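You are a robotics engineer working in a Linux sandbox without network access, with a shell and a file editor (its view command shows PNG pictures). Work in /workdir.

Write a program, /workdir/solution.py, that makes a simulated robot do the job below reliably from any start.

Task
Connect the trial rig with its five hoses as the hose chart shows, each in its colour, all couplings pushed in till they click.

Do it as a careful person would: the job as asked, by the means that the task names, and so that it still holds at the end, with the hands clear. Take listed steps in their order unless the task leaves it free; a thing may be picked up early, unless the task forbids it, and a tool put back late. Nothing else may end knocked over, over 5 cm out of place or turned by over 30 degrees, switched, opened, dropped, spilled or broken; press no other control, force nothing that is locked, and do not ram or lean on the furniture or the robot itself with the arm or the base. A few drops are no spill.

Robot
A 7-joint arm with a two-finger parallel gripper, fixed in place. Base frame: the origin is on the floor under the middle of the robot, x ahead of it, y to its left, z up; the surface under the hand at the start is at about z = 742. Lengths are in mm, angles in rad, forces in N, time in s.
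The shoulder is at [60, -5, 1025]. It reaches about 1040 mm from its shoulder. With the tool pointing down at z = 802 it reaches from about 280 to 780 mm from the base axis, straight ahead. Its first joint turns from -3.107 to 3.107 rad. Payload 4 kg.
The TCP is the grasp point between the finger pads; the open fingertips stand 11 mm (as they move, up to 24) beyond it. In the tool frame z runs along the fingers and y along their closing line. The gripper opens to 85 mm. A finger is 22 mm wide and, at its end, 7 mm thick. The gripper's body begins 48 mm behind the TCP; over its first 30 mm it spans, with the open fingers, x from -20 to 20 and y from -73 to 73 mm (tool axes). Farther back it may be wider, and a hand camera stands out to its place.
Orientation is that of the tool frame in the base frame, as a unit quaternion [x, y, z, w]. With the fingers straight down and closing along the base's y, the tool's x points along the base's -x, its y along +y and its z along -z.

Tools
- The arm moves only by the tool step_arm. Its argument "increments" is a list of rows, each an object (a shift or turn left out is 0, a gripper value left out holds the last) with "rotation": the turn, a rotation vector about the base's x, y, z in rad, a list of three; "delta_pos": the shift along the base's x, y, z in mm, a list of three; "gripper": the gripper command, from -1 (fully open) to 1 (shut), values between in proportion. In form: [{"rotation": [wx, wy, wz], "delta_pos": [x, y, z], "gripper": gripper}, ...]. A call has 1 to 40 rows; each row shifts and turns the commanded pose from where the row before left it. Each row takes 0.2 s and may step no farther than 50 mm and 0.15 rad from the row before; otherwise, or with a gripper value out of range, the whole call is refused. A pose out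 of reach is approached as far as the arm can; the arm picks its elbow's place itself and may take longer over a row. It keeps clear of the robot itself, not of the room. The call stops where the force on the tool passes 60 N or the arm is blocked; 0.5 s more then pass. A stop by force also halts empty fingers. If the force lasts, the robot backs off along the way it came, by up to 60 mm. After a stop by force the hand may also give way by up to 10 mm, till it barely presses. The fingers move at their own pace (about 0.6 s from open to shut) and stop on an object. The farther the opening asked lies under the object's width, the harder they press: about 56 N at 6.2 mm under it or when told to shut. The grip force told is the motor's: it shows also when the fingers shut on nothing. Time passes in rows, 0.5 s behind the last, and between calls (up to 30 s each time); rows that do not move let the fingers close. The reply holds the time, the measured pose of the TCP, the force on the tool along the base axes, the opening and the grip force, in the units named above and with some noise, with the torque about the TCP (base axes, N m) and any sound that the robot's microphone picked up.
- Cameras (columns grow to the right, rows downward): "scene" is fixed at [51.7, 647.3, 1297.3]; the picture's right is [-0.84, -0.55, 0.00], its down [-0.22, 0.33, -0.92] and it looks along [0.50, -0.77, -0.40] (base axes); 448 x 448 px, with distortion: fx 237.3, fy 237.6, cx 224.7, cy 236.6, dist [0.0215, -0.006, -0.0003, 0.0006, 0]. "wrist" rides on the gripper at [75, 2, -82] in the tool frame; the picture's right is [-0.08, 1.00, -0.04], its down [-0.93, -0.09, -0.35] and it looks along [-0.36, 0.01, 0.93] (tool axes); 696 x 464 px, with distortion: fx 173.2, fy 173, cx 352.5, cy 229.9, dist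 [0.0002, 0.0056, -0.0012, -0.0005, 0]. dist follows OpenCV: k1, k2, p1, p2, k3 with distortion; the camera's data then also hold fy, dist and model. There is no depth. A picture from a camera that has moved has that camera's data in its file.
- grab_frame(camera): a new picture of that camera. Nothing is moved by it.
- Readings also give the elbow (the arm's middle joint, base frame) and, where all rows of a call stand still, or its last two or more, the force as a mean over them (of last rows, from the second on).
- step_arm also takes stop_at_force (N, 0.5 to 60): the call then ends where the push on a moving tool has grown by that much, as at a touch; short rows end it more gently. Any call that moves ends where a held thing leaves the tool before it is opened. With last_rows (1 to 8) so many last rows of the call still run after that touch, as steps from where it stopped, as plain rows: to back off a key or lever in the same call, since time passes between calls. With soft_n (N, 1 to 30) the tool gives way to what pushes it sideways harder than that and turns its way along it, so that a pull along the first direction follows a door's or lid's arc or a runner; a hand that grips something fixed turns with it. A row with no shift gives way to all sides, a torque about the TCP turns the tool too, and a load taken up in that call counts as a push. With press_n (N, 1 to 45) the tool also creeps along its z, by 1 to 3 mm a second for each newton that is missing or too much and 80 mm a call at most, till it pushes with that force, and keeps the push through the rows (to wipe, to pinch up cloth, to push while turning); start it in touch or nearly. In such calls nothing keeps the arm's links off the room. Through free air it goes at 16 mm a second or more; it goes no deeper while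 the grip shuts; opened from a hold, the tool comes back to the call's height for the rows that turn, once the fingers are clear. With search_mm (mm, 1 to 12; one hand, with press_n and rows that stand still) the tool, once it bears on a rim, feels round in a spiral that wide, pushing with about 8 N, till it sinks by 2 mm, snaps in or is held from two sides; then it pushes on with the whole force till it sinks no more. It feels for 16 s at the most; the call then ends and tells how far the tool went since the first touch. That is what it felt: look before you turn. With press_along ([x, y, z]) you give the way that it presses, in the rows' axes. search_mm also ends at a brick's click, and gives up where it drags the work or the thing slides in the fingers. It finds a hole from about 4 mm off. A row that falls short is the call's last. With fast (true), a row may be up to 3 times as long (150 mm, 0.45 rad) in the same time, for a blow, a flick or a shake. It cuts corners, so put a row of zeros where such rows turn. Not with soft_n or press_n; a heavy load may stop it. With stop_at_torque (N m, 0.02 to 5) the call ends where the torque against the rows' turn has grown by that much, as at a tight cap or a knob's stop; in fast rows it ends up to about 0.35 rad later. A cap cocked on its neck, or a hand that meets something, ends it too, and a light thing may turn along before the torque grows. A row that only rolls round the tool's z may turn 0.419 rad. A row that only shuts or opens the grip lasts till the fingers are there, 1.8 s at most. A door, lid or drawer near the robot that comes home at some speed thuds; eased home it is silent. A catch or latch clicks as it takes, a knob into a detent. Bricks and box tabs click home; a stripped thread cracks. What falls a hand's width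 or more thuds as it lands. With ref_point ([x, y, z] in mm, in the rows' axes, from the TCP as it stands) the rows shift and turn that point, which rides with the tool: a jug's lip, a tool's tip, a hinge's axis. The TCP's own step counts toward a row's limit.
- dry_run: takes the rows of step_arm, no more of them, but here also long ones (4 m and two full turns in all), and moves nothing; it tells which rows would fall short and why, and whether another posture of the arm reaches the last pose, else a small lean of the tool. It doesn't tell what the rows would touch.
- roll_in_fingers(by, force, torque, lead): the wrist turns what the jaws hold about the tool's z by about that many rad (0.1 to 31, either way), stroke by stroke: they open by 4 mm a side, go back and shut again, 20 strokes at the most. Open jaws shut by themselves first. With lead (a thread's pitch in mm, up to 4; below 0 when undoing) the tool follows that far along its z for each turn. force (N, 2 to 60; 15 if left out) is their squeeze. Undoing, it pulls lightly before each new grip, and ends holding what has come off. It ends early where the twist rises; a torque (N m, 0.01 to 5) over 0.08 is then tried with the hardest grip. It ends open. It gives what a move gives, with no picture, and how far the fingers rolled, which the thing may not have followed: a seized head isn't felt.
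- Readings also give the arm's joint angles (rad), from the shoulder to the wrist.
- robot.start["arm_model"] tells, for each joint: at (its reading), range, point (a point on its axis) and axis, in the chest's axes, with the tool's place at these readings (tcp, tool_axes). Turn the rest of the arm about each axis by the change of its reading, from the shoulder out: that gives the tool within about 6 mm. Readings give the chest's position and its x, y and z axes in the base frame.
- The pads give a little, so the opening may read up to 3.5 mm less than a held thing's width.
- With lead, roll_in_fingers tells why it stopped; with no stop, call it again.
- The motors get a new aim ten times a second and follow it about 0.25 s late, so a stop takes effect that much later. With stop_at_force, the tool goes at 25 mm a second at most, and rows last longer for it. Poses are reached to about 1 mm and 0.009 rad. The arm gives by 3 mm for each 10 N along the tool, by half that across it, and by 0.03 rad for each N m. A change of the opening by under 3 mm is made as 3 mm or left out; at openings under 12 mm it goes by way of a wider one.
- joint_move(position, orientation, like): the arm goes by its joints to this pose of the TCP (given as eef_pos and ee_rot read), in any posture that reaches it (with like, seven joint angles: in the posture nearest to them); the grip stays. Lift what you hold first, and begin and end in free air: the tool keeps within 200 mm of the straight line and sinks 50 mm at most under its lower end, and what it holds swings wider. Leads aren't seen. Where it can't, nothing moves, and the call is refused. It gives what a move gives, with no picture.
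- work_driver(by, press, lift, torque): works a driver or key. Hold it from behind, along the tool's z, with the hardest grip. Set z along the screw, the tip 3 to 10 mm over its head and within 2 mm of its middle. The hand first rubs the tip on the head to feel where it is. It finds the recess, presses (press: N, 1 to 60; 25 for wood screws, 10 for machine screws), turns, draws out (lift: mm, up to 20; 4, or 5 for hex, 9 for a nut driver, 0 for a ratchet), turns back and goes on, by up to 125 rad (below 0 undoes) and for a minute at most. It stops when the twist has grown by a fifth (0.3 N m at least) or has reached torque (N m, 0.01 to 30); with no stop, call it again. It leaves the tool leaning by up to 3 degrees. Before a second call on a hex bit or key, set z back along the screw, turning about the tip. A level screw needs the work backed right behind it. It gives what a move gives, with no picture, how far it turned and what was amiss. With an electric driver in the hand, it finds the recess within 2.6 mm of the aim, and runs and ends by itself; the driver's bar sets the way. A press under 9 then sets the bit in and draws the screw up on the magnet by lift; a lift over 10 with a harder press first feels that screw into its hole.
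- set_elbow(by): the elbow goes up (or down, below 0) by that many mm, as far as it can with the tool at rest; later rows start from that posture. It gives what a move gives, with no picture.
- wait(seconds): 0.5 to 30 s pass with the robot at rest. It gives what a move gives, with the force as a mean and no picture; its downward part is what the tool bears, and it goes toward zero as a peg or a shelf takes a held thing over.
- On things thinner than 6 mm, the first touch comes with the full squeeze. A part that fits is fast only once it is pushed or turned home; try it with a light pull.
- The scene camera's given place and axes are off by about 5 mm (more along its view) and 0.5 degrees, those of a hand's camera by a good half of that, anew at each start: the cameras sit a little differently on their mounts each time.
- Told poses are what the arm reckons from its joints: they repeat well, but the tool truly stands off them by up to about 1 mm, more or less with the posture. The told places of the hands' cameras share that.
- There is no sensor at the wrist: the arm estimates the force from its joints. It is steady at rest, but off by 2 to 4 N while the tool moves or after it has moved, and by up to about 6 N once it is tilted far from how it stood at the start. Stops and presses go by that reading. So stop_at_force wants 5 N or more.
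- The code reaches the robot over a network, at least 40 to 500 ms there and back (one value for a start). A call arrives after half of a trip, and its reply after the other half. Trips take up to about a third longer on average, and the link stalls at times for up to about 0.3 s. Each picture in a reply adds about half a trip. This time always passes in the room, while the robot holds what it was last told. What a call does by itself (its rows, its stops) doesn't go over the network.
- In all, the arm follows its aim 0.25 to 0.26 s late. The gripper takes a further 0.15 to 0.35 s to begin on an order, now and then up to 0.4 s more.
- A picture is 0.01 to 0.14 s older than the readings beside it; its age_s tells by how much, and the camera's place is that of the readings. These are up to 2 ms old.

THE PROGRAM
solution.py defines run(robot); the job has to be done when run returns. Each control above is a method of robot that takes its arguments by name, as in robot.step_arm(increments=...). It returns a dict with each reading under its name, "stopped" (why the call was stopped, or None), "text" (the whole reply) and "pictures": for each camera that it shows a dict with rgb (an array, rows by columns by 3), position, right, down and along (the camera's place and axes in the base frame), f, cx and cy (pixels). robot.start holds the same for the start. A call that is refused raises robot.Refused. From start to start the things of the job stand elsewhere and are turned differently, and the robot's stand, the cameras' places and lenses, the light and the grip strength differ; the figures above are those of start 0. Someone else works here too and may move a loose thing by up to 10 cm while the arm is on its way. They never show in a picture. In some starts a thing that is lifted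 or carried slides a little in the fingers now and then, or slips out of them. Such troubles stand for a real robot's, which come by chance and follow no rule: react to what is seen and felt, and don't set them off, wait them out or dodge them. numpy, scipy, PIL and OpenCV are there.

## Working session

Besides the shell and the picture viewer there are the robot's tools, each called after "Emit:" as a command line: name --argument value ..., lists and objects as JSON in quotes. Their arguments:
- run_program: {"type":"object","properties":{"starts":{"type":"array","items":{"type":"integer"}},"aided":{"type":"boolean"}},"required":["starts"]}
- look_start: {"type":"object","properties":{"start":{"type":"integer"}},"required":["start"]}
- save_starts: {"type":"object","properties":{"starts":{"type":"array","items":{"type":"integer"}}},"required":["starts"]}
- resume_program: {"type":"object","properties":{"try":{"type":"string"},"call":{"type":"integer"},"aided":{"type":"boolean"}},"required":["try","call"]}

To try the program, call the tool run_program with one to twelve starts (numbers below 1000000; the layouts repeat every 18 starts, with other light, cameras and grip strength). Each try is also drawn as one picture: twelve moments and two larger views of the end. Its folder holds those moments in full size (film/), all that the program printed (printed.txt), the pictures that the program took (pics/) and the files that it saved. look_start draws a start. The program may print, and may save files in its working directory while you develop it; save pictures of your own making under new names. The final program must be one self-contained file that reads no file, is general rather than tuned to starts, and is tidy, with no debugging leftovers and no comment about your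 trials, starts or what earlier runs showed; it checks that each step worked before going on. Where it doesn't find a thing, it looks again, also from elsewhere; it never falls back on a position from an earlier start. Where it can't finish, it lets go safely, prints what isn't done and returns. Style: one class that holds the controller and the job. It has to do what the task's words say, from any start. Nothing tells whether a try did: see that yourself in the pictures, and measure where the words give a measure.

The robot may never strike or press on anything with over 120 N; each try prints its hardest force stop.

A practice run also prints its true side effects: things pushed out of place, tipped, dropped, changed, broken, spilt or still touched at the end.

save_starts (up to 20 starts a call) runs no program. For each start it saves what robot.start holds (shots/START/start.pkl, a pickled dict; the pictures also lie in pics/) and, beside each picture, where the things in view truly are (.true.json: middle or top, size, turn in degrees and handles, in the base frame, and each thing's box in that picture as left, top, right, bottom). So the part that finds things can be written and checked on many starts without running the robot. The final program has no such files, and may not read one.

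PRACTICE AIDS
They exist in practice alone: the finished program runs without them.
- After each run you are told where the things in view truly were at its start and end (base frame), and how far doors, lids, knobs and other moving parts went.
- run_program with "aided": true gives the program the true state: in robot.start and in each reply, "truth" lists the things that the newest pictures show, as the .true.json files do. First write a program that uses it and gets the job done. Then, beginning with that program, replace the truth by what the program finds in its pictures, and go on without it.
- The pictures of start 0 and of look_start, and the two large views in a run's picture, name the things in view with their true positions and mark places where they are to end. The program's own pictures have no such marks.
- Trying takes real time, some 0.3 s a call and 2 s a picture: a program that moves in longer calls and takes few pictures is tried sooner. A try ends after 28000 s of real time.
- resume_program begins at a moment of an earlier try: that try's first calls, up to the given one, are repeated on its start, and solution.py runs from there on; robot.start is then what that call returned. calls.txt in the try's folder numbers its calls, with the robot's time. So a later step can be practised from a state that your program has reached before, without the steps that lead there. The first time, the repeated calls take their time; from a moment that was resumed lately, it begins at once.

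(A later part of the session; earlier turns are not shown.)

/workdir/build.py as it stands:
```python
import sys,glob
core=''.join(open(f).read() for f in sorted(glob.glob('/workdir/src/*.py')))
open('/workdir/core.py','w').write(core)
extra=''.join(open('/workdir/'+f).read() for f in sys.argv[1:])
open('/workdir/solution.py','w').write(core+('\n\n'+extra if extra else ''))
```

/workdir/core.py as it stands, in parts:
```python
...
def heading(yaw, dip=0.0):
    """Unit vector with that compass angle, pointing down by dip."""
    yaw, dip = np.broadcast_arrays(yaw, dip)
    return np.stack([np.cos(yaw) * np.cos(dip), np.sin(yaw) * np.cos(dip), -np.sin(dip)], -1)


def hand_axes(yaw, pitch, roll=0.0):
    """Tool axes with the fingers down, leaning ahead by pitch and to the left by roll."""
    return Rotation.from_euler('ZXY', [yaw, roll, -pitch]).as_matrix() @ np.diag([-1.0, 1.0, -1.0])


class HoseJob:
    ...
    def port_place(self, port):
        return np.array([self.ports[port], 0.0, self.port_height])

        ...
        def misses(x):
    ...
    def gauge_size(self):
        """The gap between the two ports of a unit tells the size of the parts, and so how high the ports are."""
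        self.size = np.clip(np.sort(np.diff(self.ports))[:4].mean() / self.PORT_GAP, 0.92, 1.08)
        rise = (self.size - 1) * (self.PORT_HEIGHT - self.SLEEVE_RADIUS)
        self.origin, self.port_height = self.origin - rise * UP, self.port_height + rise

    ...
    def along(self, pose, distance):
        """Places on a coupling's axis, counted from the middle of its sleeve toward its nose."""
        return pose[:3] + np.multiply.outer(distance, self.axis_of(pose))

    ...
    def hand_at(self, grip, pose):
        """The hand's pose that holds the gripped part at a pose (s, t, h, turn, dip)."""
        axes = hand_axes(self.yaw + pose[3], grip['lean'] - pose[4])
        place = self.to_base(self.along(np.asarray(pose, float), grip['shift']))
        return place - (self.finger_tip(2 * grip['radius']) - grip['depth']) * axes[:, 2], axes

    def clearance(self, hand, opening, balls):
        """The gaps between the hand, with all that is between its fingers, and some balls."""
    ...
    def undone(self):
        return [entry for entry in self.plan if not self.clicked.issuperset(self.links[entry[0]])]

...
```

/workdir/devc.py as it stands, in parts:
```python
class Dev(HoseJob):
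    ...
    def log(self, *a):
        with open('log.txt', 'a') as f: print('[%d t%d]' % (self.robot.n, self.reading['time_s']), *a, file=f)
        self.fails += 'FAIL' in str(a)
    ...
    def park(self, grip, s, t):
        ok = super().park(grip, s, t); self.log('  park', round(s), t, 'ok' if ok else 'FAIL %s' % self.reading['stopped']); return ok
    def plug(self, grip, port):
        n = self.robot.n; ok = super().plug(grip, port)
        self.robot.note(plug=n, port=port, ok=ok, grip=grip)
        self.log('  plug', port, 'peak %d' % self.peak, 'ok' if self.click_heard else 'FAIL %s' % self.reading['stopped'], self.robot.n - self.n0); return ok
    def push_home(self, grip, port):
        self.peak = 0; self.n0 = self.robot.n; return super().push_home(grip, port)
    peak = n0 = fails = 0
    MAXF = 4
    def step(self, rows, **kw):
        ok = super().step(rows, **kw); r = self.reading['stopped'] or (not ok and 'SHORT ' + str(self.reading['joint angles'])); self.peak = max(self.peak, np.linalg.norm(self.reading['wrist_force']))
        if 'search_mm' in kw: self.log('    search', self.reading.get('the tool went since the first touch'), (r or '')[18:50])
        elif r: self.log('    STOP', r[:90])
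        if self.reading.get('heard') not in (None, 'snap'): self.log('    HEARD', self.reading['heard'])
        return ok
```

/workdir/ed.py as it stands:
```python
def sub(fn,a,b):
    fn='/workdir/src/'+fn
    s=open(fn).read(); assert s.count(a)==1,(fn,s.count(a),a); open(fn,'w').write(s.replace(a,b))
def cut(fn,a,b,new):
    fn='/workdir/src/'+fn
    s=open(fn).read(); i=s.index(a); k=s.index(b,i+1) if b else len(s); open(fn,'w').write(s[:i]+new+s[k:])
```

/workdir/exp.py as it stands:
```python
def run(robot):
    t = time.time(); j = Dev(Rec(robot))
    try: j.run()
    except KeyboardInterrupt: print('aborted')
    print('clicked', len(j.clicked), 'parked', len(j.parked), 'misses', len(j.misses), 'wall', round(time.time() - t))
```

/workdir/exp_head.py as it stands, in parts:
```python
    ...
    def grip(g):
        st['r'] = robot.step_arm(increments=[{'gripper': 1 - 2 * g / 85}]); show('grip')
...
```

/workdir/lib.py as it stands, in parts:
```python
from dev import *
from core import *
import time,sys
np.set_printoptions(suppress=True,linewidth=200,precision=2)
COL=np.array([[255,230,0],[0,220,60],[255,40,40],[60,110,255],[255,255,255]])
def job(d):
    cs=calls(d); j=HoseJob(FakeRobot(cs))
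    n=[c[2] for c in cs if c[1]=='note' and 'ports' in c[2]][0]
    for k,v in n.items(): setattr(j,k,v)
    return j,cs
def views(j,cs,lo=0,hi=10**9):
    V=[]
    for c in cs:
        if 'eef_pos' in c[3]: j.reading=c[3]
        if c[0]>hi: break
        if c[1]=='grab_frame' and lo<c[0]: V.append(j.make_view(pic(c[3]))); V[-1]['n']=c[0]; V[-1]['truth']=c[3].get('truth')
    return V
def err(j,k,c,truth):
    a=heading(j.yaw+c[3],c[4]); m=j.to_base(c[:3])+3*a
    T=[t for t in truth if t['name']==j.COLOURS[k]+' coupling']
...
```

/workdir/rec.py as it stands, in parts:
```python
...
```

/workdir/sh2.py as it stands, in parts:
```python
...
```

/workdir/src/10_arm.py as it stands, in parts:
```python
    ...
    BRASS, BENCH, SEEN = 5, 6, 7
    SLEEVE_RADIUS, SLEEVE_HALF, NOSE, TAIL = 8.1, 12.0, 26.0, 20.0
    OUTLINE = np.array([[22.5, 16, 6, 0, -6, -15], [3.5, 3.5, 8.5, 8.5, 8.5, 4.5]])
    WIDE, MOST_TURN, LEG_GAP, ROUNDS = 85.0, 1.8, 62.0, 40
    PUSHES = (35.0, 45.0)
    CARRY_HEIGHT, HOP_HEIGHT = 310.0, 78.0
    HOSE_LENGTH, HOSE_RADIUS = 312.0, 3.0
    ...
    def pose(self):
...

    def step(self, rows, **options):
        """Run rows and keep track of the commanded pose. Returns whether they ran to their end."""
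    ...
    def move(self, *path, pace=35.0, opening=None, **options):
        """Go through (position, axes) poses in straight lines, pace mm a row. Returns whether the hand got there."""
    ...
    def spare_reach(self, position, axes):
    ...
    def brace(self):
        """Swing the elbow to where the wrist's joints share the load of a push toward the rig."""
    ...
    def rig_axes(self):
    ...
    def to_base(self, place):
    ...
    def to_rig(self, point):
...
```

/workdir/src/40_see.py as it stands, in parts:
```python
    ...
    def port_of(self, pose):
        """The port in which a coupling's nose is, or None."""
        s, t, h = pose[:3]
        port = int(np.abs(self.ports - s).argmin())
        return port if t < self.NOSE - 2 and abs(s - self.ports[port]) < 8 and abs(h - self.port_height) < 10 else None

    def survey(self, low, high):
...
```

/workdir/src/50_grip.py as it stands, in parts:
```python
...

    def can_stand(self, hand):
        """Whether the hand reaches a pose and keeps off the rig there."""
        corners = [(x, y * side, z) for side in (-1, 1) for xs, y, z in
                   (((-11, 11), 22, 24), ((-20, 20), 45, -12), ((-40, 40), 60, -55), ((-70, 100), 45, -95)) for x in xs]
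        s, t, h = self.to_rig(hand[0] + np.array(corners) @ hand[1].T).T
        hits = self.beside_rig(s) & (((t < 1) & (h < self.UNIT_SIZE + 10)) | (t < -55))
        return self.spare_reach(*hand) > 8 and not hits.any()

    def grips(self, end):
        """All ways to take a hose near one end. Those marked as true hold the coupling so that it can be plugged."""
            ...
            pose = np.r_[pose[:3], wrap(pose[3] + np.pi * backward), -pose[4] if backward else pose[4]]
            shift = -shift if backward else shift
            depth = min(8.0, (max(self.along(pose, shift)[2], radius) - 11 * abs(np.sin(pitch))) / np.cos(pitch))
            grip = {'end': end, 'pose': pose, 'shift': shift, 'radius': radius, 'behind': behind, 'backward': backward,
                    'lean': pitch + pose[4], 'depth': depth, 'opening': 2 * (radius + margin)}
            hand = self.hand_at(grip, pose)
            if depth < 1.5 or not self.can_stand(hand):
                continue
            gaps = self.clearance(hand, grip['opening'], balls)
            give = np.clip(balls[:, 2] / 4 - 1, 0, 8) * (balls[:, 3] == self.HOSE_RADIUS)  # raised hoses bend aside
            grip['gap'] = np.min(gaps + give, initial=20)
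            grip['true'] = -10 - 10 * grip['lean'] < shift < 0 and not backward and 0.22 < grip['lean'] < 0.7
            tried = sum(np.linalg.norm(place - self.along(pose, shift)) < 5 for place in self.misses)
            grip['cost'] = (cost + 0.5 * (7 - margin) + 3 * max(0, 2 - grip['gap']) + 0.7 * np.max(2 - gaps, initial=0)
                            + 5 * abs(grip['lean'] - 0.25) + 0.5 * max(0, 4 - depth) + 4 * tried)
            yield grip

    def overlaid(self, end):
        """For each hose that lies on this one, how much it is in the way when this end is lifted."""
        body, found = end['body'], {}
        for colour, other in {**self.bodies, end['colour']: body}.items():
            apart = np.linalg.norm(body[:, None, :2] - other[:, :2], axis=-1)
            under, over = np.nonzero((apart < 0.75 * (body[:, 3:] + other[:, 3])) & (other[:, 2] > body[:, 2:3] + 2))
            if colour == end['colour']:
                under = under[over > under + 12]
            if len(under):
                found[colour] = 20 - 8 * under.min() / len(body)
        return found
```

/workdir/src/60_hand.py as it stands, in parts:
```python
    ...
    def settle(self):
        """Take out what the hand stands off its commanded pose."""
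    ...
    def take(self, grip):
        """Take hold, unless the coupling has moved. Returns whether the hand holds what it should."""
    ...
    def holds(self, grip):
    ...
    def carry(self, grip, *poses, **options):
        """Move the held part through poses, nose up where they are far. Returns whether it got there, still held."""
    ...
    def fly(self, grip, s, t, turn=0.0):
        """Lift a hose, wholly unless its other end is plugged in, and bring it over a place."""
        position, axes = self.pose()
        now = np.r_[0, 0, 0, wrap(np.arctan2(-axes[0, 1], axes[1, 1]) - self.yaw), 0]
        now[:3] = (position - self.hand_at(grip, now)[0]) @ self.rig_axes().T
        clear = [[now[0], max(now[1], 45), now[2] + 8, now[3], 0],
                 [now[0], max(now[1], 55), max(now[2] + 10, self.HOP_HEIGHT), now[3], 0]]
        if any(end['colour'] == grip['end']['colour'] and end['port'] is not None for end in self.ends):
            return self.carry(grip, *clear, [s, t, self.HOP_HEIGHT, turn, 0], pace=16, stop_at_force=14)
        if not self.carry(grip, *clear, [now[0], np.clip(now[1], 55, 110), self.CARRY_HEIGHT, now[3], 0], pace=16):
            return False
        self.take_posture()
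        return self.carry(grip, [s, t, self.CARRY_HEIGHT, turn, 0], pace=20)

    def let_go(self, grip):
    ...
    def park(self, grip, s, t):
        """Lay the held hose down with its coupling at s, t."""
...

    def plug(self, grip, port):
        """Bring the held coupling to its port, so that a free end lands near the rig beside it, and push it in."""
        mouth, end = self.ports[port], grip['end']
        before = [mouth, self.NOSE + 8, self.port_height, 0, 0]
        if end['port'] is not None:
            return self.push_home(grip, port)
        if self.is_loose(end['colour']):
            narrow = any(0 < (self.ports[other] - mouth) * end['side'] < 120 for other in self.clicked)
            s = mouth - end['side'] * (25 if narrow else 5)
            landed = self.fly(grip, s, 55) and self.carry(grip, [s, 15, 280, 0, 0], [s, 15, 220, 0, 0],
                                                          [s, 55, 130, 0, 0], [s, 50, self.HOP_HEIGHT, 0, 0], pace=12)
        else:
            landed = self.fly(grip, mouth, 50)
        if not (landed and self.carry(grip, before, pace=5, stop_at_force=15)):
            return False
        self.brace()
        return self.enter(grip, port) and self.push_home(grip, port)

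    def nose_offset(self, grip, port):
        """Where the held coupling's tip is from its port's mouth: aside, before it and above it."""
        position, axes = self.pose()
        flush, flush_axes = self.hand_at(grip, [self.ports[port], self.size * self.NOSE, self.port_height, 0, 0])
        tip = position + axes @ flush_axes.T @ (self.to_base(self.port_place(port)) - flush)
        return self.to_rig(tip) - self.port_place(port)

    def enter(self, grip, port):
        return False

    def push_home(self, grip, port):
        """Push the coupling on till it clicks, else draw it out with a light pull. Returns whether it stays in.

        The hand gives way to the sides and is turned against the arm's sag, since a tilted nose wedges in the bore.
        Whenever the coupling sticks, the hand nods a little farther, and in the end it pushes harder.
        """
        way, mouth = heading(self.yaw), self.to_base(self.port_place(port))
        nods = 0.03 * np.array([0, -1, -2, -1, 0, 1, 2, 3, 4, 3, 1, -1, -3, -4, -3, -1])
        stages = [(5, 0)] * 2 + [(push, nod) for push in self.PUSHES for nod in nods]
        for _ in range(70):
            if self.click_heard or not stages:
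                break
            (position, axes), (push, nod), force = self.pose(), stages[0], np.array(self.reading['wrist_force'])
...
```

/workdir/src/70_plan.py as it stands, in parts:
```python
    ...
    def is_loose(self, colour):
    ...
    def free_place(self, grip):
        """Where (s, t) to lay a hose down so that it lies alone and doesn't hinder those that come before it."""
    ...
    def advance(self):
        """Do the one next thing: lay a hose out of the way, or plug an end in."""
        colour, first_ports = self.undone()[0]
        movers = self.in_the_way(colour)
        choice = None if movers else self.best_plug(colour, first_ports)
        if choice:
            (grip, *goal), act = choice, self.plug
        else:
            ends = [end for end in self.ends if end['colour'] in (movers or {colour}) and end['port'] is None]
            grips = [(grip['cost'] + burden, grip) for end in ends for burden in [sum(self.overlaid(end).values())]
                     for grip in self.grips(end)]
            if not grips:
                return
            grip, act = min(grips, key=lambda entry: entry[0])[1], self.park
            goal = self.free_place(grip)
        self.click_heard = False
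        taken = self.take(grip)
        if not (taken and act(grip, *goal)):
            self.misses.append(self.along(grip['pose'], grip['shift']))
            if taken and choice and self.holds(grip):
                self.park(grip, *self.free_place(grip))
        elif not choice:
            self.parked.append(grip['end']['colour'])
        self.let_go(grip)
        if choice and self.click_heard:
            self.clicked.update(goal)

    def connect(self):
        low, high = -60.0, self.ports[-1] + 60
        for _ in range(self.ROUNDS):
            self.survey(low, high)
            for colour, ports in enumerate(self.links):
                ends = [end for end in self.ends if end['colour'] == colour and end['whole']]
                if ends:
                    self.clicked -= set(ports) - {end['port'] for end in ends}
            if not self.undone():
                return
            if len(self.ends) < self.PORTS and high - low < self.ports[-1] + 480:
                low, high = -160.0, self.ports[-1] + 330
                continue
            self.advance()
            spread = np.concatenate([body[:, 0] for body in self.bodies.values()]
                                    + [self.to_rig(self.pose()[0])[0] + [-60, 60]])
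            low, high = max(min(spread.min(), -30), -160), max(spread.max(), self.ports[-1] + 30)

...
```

```bash
cd /workdir && cat > t23.py <<'E'
from lib import *
import glob
for d in sorted(sum([glob.glob('runs/%s*'%a) for a in sys.argv[1:]],[])):
    j,cs=job(d); C={c[0]:c for c in cs if c[1]!='note'}
    for c in cs:
        if c[1]=='note' and 'survey' in c[2]: N=c[2]
        if c[1]=='note' and 'take' in c[2]:
            g=c[2]['grip']; e=g['end']
            if e['port'] is not None or not set(j.links[e['colour']])&N['clicked']: continue
            if e['colour'] and g['gap']>2: continue
            a,b=C[c[0]-1][3],C[c[0]][3]; j.reading=b; p,R=j.pose()
            t=min([t for t in b['truth'] if 'coupl' in t['name']],key=lambda t:np.linalg.norm(t['centre']-p-19*R[:,2])) if b.get('truth') else None
            low=j.to_rig(min((p+R@[x,0,23.5] for x in(-11,11)),key=lambda q:q[2]))[2]
            balls=np.vstack([v for k,v in N['bodies'].items() if k!=e['colour']]); gg=dict(g); pitch=g['lean']-g['pose'][4]; gg['depth']=(8.1-11*np.sin(pitch))/np.cos(pitch)
            gp=j.clearance(j.hand_at(gg,g['pose']),g['opening'],balls)
            print(d[5:],c[0],j.COLOURS[e['colour']][0],np.round(e['pose'][:2]),'%.2f sh%d le%.1f op%d gap%.1f raw%.1f'%(e['pose'][3],g['shift'],g['lean'],g['opening'],g['gap'],gp.min()),np.round(balls[gp.argmin()]),'low%.1f Fz%d'%(low,a['wrist_force'][2]),'w',b['opening'],'beh%d'%g['behind'])
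E
python3 t23.py 015 016
```

```text
015_start0 423 y [88. 35.] -0.37 sh-25 le0.4 op13 gap1.4 raw1.4 [99. 62. 31.  3.] low-0.1 Fz0 w 7.2 beh0
015_start0 462 y [67. 26.] -0.15 sh-6 le0.4 op24 gap0.4 raw0.4 [94. 38. 38.  3.] low0.2 Fz1 w 16.3 beh0
015_start4 491 y [99. 43.] -0.39 sh0 le0.1 op20 gap2.1 raw1.8 [106.  75.  33.   3.] low0.6 Fz-1 w 5.2 beh38
015_start4 556 y [73. 28.] -0.25 sh-9 le0.5 op20 gap0.5 raw0.5 [106.  74.  33.   3.] low-0.7 Fz0 w 16.3 beh0
015_start4 750 w [571.  27.] 0.13 sh-6 le0.3 op30 gap1.8 raw1.8 [529.  65.  33.   3.] low-0.3 Fz0 w 16.6 beh0
015_start8 460 y [65. 26.] -0.07 sh-6 le0.4 op20 gap0.8 raw0.9 [99. 64. 32.  3.] low0.0 Fz2 w 16.8 beh0
015_start9 362 y [79. 26.] -0.22 sh-25 le0.3 op13 gap2.6 raw1.4 [96. 50. 38.  3.] low1.1 Fz4 w 8.8 beh0
015_start9 393 y [79. 25.] -0.24 sh-25 le0.4 op17 gap1.9 raw1.9 [98. 56. 36.  3.] low3.7 Fz3 w 5.2 beh0
015_start9 426 y [69. 26.] -0.25 sh-9 le0.4 op24 gap-0.1 raw-0.0 [104.  71.  34.   3.] low1.0 Fz3 w 16.4 beh0
016_start1 439 y [63. 29.] -0.07 sh-6 le0.4 op30 gap2.4 raw-0.8 [106.  70.  33.   3.] low1.3 Fz3 w 16.0 beh0
016_start1 654 w [583.  26.] 0.08 sh-3 le0.3 op30 gap1.9 raw1.9 [535.  20.  40.   8.] low1.3 Fz3 w 16.0 beh0
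016_start10 378 y [92. 28.] -0.45 sh-14 le0.6 op24 gap2.9 raw-4.9 [100.  55.  35.   3.] low6.4 Fz18 w 5.7 beh0
016_start10 406 y [-0. 12.] -0.01 sh-6 le0.2 op30 gap20.0 raw54.0 [96. 19. 40.  8.] low25.0 Fz3 w 15.6 beh0
016_start12 472 y [61. 25.] -0.04 sh-6 le0.5 op30 gap2.3 raw-2.9 [104.  67.  33.   3.] low-0.1 Fz0 w 16.3 beh0
016_start13 367 y [48. 25.] 0.26 sh-6 le0.5 op30 gap2.8 raw-4.1 [98. 56. 35.  3.] low0.9 Fz0 w 16.1 beh0
016_start14 400 y [76. 26.] -0.20 sh-3 le0.5 op20 gap3.4 raw-3.0 [96. 40. 37.  3.] low0.6 Fz11 w 16.0 beh0
016_start15 370 y [73. 28.] -0.15 sh-3 le0.5 op20 gap3.7 raw-2.5 [94. 42. 36.  3.] low15.1 Fz8 w 0.0 beh0
016_start15 398 y [75. 27.] -0.24 sh-14 le0.5 op30 gap6.1 raw-0.7 [109.  81.  31.   3.] low-1.0 Fz1 w 16.4 beh0
016_start2 642 y [82. 31.] -0.43 sh-3 le0.6 op30 gap3.4 raw-4.5 [98. 50. 35.  3.] low23.0 Fz-1 w 30.3 beh0
016_start2 676 y [81. 31.] -0.42 sh-9 le0.7 op30 gap3.3 raw-3.8 [98. 52. 33.  3.] low1.2 Fz7 w 15.9 beh0
016_start7 336 y [47. 29.] 0.24 sh-6 le0.5 op30 gap2.2 raw-5.0 [98. 60. 36.  3.] low0.6 Fz0 w 16.8 beh0
```

```bash
cd /workdir && cat > /tmp/e.py <<'E'
import sys; sys.path.insert(0,'/workdir')
from ed import *
F='50_grip.py'
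cut(F,"            gaps = self.clearance(hand","    def overlaid",'''            gaps = self.clearance(hand, grip['opening'], balls)
            give = np.clip(balls[:, 2] / 10 - 1, 0, 2) * (balls[:, 3] == self.HOSE_RADIUS)  # raised hoses bend aside
            grip['gap'] = np.min(gaps + give, initial=20)
            grip['cover'] = self.cover(grip)
            grip['true'] = grip['cover'] > 12.5 and shift < 0 and not backward and grip['lean'] - shift / 30 > 0.33
            tried = sum(np.linalg.norm(place - self.along(pose, shift)) < 5 for place in self.misses)
            grip['cost'] = (cost + 0.5 * (7 - margin) + 3 * max(0, 2 - grip['gap']) + np.max(2 - gaps, initial=0)
                            + 8 * abs(grip['lean'] - 0.25) + max(0, 4 - depth) + 4 * tried)
            yield grip

    def cover(self, grip):
        """The length over which the pads bear on the sleeve's sides."""
        ahead = np.arange(-self.SLEEVE_HALF - 0.75, self.SLEEVE_HALF + 1, 0.5) - grip['shift']
        on_pad = (np.abs(ahead * np.cos(grip['lean'])) < 11) & (grip['depth'] - ahead * np.sin(grip['lean']) > 1)
        return 0.5 * on_pad.sum() * (grip['radius'] == self.SLEEVE_RADIUS)

''')
E
python3 /tmp/e.py; python3 build.py; cat > t24.py <<'E'
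from lib import *
for a in sys.argv[1:]:
    d,n=a.split(':'); j,cs=job('runs/'+d)
    N=[c for c in cs if c[1]=='note' and 'survey' in c[2] and c[0]<=int(n)][-1][2]
    for k,v in N.items():
        if k!='survey': setattr(j,k,v)
    colour,fp=j.undone()[0]
    for e in j.ends:
        if e['colour']==colour and e['port'] is None:
            print(a,np.round(e['pose'],2))
            for g in sorted([g for g in j.grips(e) if g['true']],key=lambda g:g['cost'])[:2]:
                print('   ',{k:round(float(g[k]),1) for k in('shift','lean','opening','gap','cover','cost')},'reach %d'%j.spare_reach(*j.hand_at(g,g['pose'])))
E
python3 t24.py 016_start13:367 016_start7:336 016_start12:472 016_start14:400 016_start15:370 016_start15:398 016_start2:642 015_start4:556 015_start9:426 015_start0:462
```

```text
016_start13:367 [48.45 25.22  8.1   0.26  0.  ]
    {'shift': -3.0, 'lean': 0.4, 'opening': 30.2, 'gap': -1.0, 'cover': 18.0, 'cost': 15.0} reach 165
    {'shift': -9.0, 'lean': 0.3, 'opening': 30.2, 'gap': -0.8, 'cover': 15.5, 'cost': 15.1} reach 145
016_start7:336 [47.48 29.    8.1   0.24  0.  ]
    {'shift': -3.0, 'lean': 0.4, 'opening': 30.2, 'gap': -2.1, 'cover': 18.0, 'cost': 19.6} reach 133
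    {'shift': -3.0, 'lean': 0.4, 'opening': 20.2, 'gap': -1.5, 'cover': 18.0, 'cost': 19.7} reach 133
016_start12:472 [60.52 24.68  8.1  -0.04  0.  ]
    {'shift': -9.0, 'lean': 0.3, 'opening': 20.2, 'gap': 0.9, 'cover': 15.5, 'cost': 11.0} reach 122
    {'shift': -6.0, 'lean': 0.4, 'opening': 24.2, 'gap': 0.5, 'cover': 15.0, 'cost': 11.6} reach 140
016_start14:400 [75.94 25.79  8.33 -0.2  -0.02]
    {'shift': -6.0, 'lean': 0.4, 'opening': 20.2, 'gap': -1.0, 'cover': 16.0, 'cost': 18.6} reach 118
    {'shift': -3.0, 'lean': 0.5, 'opening': 20.2, 'gap': -1.0, 'cover': 15.0, 'cost': 19.0} reach 132
016_start15:370 [73.02 27.99  8.53 -0.15 -0.04]
    {'shift': -6.0, 'lean': 0.4, 'opening': 20.2, 'gap': -0.5, 'cover': 16.5, 'cost': 16.4} reach 96
    {'shift': -3.0, 'lean': 0.5, 'opening': 20.2, 'gap': -0.5, 'cover': 16.0, 'cost': 16.6} reach 110
016_start15:398 [74.98 26.82  9.72 -0.24 -0.14]
    {'shift': -9.0, 'lean': 0.3, 'opening': 20.2, 'gap': 1.1, 'cover': 15.5, 'cost': 15.3} reach 88
    {'shift': -6.0, 'lean': 0.3, 'opening': 20.2, 'gap': 0.3, 'cover': 18.5, 'cost': 16.5} reach 87
016_start2:642 [81.59 31.5   8.1  -0.43  0.  ]
    {'shift': -6.0, 'lean': 0.4, 'opening': 20.2, 'gap': -0.7, 'cover': 15.0, 'cost': 17.4} reach 129
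    {'shift': -3.0, 'lean': 0.5, 'opening': 20.2, 'gap': -0.7, 'cover': 14.5, 'cost': 18.2} reach 137
015_start4:556 [72.99 27.64  8.17 -0.25 -0.01]
    {'shift': -3.0, 'lean': 0.4, 'opening': 20.2, 'gap': 0.5, 'cover': 18.5, 'cost': 11.8} reach 105
    {'shift': -6.0, 'lean': 0.4, 'opening': 20.2, 'gap': 0.6, 'cover': 15.5, 'cost': 12.3} reach 107
015_start9:426 [69.25 26.08  8.21 -0.25 -0.01]
    {'shift': -6.0, 'lean': 0.4, 'opening': 24.2, 'gap': 0.9, 'cover': 15.5, 'cost': 9.9} reach 121
    {'shift': -6.0, 'lean': 0.4, 'opening': 20.2, 'gap': 1.0, 'cover': 15.5, 'cost': 10.7} reach 121
015_start0:462 [66.83 25.65  8.1  -0.15  0.  ]
    {'shift': -6.0, 'lean': 0.4, 'opening': 24.2, 'gap': 1.8, 'cover': 15.0, 'cost': 5.8} reach 68
    {'shift': -6.0, 'lean': 0.4, 'opening': 20.2, 'gap': 1.9, 'cover': 15.0, 'cost': 6.6} reach 68
```

```bash
cd /workdir && python3 sh2.py 016_start15 363 371; python3 sh2.py 016_start2 638 643; python3 sh2.py 016_start14 394 401; cat pv.py
```

```text
363 [ 69.3  71.3 120.5] [-0.165  0.534  0.007] F [2 1 1] o 85.3 ([94.5, 9.9, 37.6], 90, 1)  
365 [72.2 48.  76. ] [-0.165  0.534  0.007] F [1 0 1] o 19.6 ([94.5, 9.9, 37.6], 90, 1)  
366 [73.6 30.9 44.4] [-0.167  0.537  0.007] F [ 2  8 11] o 20.0 ([93.5, 9.9, 37.6], 92, 0)  
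367 [72.5 31.2 43.8] [-0.169  0.546  0.007] F [ 1  5 11] o 20.0 ([93.5, 9.9, 37.6], 92, -1)  
368 [71.3 33.8 31.9] [-0.164  0.54   0.009] F [0 0 3] o 20.0 ([74.6, 23.0, 6.6], 90, -8)  
369 [70.2 30.9 19.7] [-0.16   0.533  0.009] F [-1  6  8] o 19.6 ([74.6, 23.0, 6.6], 90, -8)  
370 [70.8 29.5 24.6] [-0.158  0.533  0.015] F [ 0  7 12] o 0.0 ([73.6, 23.0, 6.6], 90, -10)  
371 [67.1 30.5 24.8] [-0.155  0.53   0.018] F [-1  1  1] o 26.0 ([75.6, 23.0, 6.6], 90, -11)  
639 [57.5 85.4 98.6] [-0.436  0.606 -0.006] F [-2 -3 -2] o 85.2 ([94.9, 9.9, 39.1], 91, 1)  
641 [69.5 59.7 57.6] [-0.439  0.604 -0.008] F [-1 -1 -1] o 30.3 ([94.9, 9.9, 39.1], 91, 1)  
642 [75.4 45.3 32.9] [-0.442  0.606 -0.01 ] F [-2  5  3] o 30.3 ([83.7, 27.2, 9.1], 89, -26)  the force on the
643 [76.5 45.8 33. ] [-0.443  0.603 -0.013] F [-2  5  5] o 26.7 ([83.7, 27.2, 9.1], 89, -26)  
395 [71.9 51.3 62.2] [-0.208  0.509  0.006] F [-1  0  1] o 20.7 ([94.7, 10.2, 38.1], 91, 2)  
396 [70.5 33.5 28.5] [-0.203  0.511  0.011] F [-6  5  6] o 19.9 ([76.2, 22.5, 8.1], 90, -10)  
397 [73.5 34.6 27.9] [-0.203  0.516  0.011] F [-6  2  9] o 20.3 ([76.2, 22.5, 8.1], 90, -10)  
398 [74.3 36.3 17.9] [-0.203  0.511  0.009] F [-7  1  2] o 20.7 ([76.2, 22.5, 8.1], 90, -10)  
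399 [74.3 33.   9.9] [-0.204  0.511  0.007] F [-4  9 11] o 20.3 ([76.2, 22.5, 8.1], 90, -10)  
400 [76.4 32.9  9.9] [-0.204  0.509  0.005] F [-1 11 14] o 16.0 ([78.2, 22.6, 8.1], 90, -10)  
401 [221.7  47.9  81.7] [-0.008  0.487  0.004] F [-2  0  0] o 16.0 ([221.7, 37.6, 79.1], 89, 0)  
from lib import *
# usage: pv.py dir:n,n,n dir:n ... [size]
ims=[];lab=[]
for a in sys.argv[1:]:
    d,ns=a.split(':'); j,cs=job('runs/'+d)
    for n in map(int,ns.split(',')):
        v=views(j,cs,n-1,n)[0]; p,R=v['hand']
        c=j.project(v,p+17*R[:,2]); f=v['lens'][0,0]; k=640/f
        M=np.array([[-k,0,180+k*c[0]],[0,-k,180+k*c[1]]])
        ims.append(cv2.warpAffine(np.uint8(v['rgb']),M,(360,360),flags=cv2.INTER_CUBIC)); lab.append(d[4:]+':%d'%n)
sheet(ims,4,labels=lab)
```

```bash
cd /workdir && cat > /tmp/e.py <<'E'
import sys; sys.path.insert(0,'/workdir')
from ed import *
F='50_grip.py'
sub(F,'''            give = np.clip(balls[:, 2] / 10 - 1, 0, 2) * (balls[:, 3] == self.HOSE_RADIUS)  # raised hoses bend aside
            grip['gap'] = np.min(gaps + give, initial=20)
            grip['cover'] = self.cover(grip)
            grip['true'] = grip['cover'] > 12.5 and''','''            grip['gap'] = np.min(gaps + self.give(balls), initial=20)
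            grip['true'] = self.cover(grip) > 12.5 and''')
sub(F,'''+ np.max(2 - gaps, initial=0)''','''+ 0.7 * np.max(2 - gaps, initial=0)''')
sub(F,'''    def can_stand(''','''    def give(self, balls):
        """How far balls may be pushed aside: a raised hose bends easily, though not near its ports."""
        _, t, h, radius = balls.T
        return np.clip(np.minimum(h / 4 - 1, t / 5 - 9), 0, 8) * (radius == self.HOSE_RADIUS)

    def can_stand(''')
F='40_see.py'
sub(F,'''        s, t, h = pose[:3]
        port = int(np.abs(self.ports - s).argmin())
        return port if t < self.NOSE - 2 and abs(s - self.ports[port]) < 8 and abs(h - self.port_height) < 10 else None
''','''        port = int(np.abs(self.ports - pose[0]).argmin())
        off_seat = np.linalg.norm(pose[:3] - self.port_place(port) - [0, self.SLEEVE_HALF, 0])
        return port if off_seat < (20 if port in self.clicked else 13) else None
''')
F='60_hand.py'
cut(F,'    def plug(',None,'''    def plug(self, grip, port):
        """Bring the held coupling to its port, unless it is in there, and push it in. Returns whether it stays in."""
        loose = grip['end']['port'] is None
        if loose and not (self.cover(grip) > 9 and self.bring(grip, port)):
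            return False
        self.brace()
        return (not loose or self.enter(grip, port)) and self.push_home(grip, port)

    def bring(self, grip, port):
        """Carry a coupling up to its port, so that a free other end lands near the rig beside it."""
        mouth, end = self.ports[port], grip['end']
        if self.is_loose(end['colour']):
            narrow = any(0 < (self.ports[other] - mouth) * end['side'] < 120 for other in self.clicked)
            s = mouth - end['side'] * (25 if narrow else 5)
            landed = self.fly(grip, s, 55) and self.carry(grip, [s, 15, 280, 0, 0], [s, 15, 220, 0, 0],
                                                          [s, 55, 130, 0, 0], [s, 50, self.HOP_HEIGHT, 0, 0], pace=12)
        else:
            landed = self.fly(grip, mouth, 50)
        return landed and self.carry(grip, self.at_port(port, [0, 8, 0]), pace=5, stop_at_force=15)

    def at_port(self, port, offset):
        """The pose of a coupling whose tip is at an offset (s, t, h) from a port's mouth."""
        return np.r_[self.port_place(port) + offset + [0, self.size * self.NOSE, 0], 0, 0]

    def tip_offset(self, grip, port):
        """The offset (s, t, h) of the held coupling's tip from a port's mouth."""
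        (position, axes), (flush, flush_axes) = self.pose(), self.hand_at(grip, self.at_port(port, 0))
        mouth = self.to_base(self.port_place(port))
        return self.rig_axes() @ (position + axes @ flush_axes.T @ (mouth - flush) - mouth)

    def enter(self, grip, port):
        """Dab the tip at the port, round its middle, till it goes in. Rubbing would turn it in the fingers."""
        way = heading(self.yaw)
        for s, h in self.DABS:
            if not self.carry(grip, self.at_port(port, [s, 4, h]), pace=5):
                return False
            self.settle()
            for stroke, depth in ((11, 2.0), (4, 3.3)):
                self.move((self.aim[0] + stroke * way, self.aim[1]), pace=2)
                if -self.tip_offset(grip, port)[1] < depth:
                    break
            else:
                return True
            self.move((self.aim[0] - 11 * way, self.aim[1]), pace=4)
        return False

    def push_home(self, grip, port):
        """Push the coupling on till it clicks, else try it with a light pull. Returns whether it stays in.

        The hand gives way to the sides and is turned against the arm's sag, since a tilted nose wedges in the bore.
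        Whenever the coupling sticks, the hand nods a little farther, and in the end it pushes harder.
        """
        way, mouth = heading(self.yaw), self.to_base(self.port_place(port))
        nods = np.array([0, -1, -2, -1, 0, 1, 2, 3, 4, 3, 1, -1, -3, -4, -3, -1])
        stages = [(push, size * nod) for push, size in self.PUSHES for nod in nods]
        entry = offset = self.tip_offset(grip, port)
        for _ in range(70):
            slid = -offset[1] > self.size * self.NIPPLE + 3.5 or not self.holds(grip)
            if self.click_heard or slid or not stages:
                break
            (position, axes), (push, nod), force = self.pose(), stages[0], np.array(self.reading['wrist_force'])
            turn = Rotation.from_matrix(hand_axes(self.yaw, grip['lean'] + nod) @ axes.T).as_rotvec().clip(-0.07, 0.07)
            drift = offset - entry
            s, _, h = np.clip(0.2 * self.rig_axes() @ force - drift + np.clip(drift, -1.2, 1.2), -1.5, 1.5)
            shift = [s, -np.clip(0.5 * (push + force @ way), -4, 4), h] @ self.rig_axes()
            self.step([{'delta_pos': (shift + np.cross(turn, position - mouth)).tolist(), 'rotation': turn.tolist()}])
            before, offset = offset, self.tip_offset(grip, port)
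            if before[1] - offset[1] < 0.5 and -force @ way > 0.8 * push - 5:
                stages.pop(0)
        self.move(self.pose(), pace=8)
        return self.click_heard or not self.move((self.aim[0] - 22 * way, self.aim[1]), pace=2, stop_at_force=6)
''')
F='10_arm.py'
sub(F,'''    PUSHES = (35.0, 45.0)
''','''    PUSHES = ((35.0, 0.03), (45.0, 0.045))
    DABS = ((0, 0.5), (0, 2.5), (0, -1.5), (2, 0.5), (-2, 0.5), (0, 4.5), (0, -3.5), (2, 2.5), (-2, 2.5), (2, -1.5),
            (-2, -1.5))
''')
sub(F,'''SLEEVE_RADIUS, SLEEVE_HALF, NOSE, TAIL = 8.1, 12.0, 26.0, 20.0''','''SLEEVE_RADIUS, SLEEVE_HALF, NOSE, NIPPLE, TAIL = 8.1, 12.0, 26.0, 13.5, 20.0''')
F='70_plan.py'
cut(F,'''        self.click_heard = False
        taken''','''    def connect''','''        self.click_heard = False
        taken = self.take(grip)
        placed = taken and act(grip, *goal)
        if taken and choice and not placed and self.holds(grip):
            self.park(grip, *self.free_place(grip))
        self.let_go(grip)
        if choice and self.click_heard:
            self.clicked.update(goal)
        elif placed and not choice:
            self.parked.append(grip['end']['colour'])
        else:
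            self.misses.append(self.along(grip['pose'], grip['shift']))

''')
F='60_hand.py'
sub(F,'''        if not self.carry(grip, *clear, [now[0], np.clip(now[1], 55, 110), self.CARRY_HEIGHT, now[3], 0], pace=16):
            return False
''','''        if not (self.carry(grip, *clear, pace=16, stop_at_force=14) and
                self.carry(grip, [now[0], np.clip(now[1], 55, 110), self.CARRY_HEIGHT, now[3], 0], pace=16)):
            return False
''')
E
python3 /tmp/e.py; python3 - <<'E'
s=open('/workdir/devc.py').read()
s=s.replace('''    peak = n0''','''    def enter(self, grip, port):
        n = self.robot.n; ok = super().enter(grip, port)
        if self.robot.n - n > 5 or not ok: self.log('    dabs', (self.robot.n - n) // 5, ok, np.round(self.tip_offset(grip, port), 1))
        return ok
    peak = n0''').replace('MAXF = 4','MAXF = 6')
open('/workdir/devc.py','w').write(s)
E
python3 build.py rec.py devc.py exp.py; python3 - <<'E'
import sys; sys.path.insert(0,'/workdir')
from lib import *
import glob
# estimated depth at the click, in earlier runs
for d in sorted(glob.glob('runs/016*')):
    j,cs=job(d); j.gauge_size(); C={c[0]:c for c in cs if c[1]!='note'}; out=[]
    for c in cs:
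        if c[1]=='note' and 'plug' in c[2]:
            for n in range(c[2]['plug']+1,c[0]+1):
                if C[n][3].get('heard')=='snap' and 'push_home' in C[n][4]:
                    j.reading=C[n-1][3]; a=-j.tip_offset(c[2]['grip'],c[2]['port'])[1]; j.reading=C[n][3]; out.append((a-13.5*j.size,-j.tip_offset(c[2]['grip'],c[2]['port'])[1]-13.5*j.size))
    if out: print(d,np.round(np.max(out,0),1),np.round(np.min(out,0),1))
E
```

```text
runs/016_start1 [-1.4  0.8] [-4.5 -1.3]
runs/016_start10 [-1.4  0.9] [-3.7 -0.6]
runs/016_start11 [-2.7  0.1] [-3.6 -1.1]
runs/016_start12 [-0.3  3.8] [-3.4  0.4]
runs/016_start13 [-0.8  1.4] [-5.7 -2.2]
runs/016_start14 [-0.7  3. ] [-4.7  0. ]
runs/016_start15 [-0.4  1.9] [-3.6 -1.2]
runs/016_start2 [3.1 4.4] [-3.3  1. ]
runs/016_start3 [-0.8  1.1] [-3.4 -0.1]
runs/016_start7 [-1.4  1.3] [-6.5 -3.1]
```

```bash
cd /workdir && python3 -c "
from ed import *
sub('60_hand.py','self.NIPPLE + 3.5','self.NIPPLE + 2.5')" && python3 build.py rec.py devc.py exp.py && rm -rf runs/00[1-7]_* runs/009_* runs/01[0-4]_*
```

```text
(no output)
```

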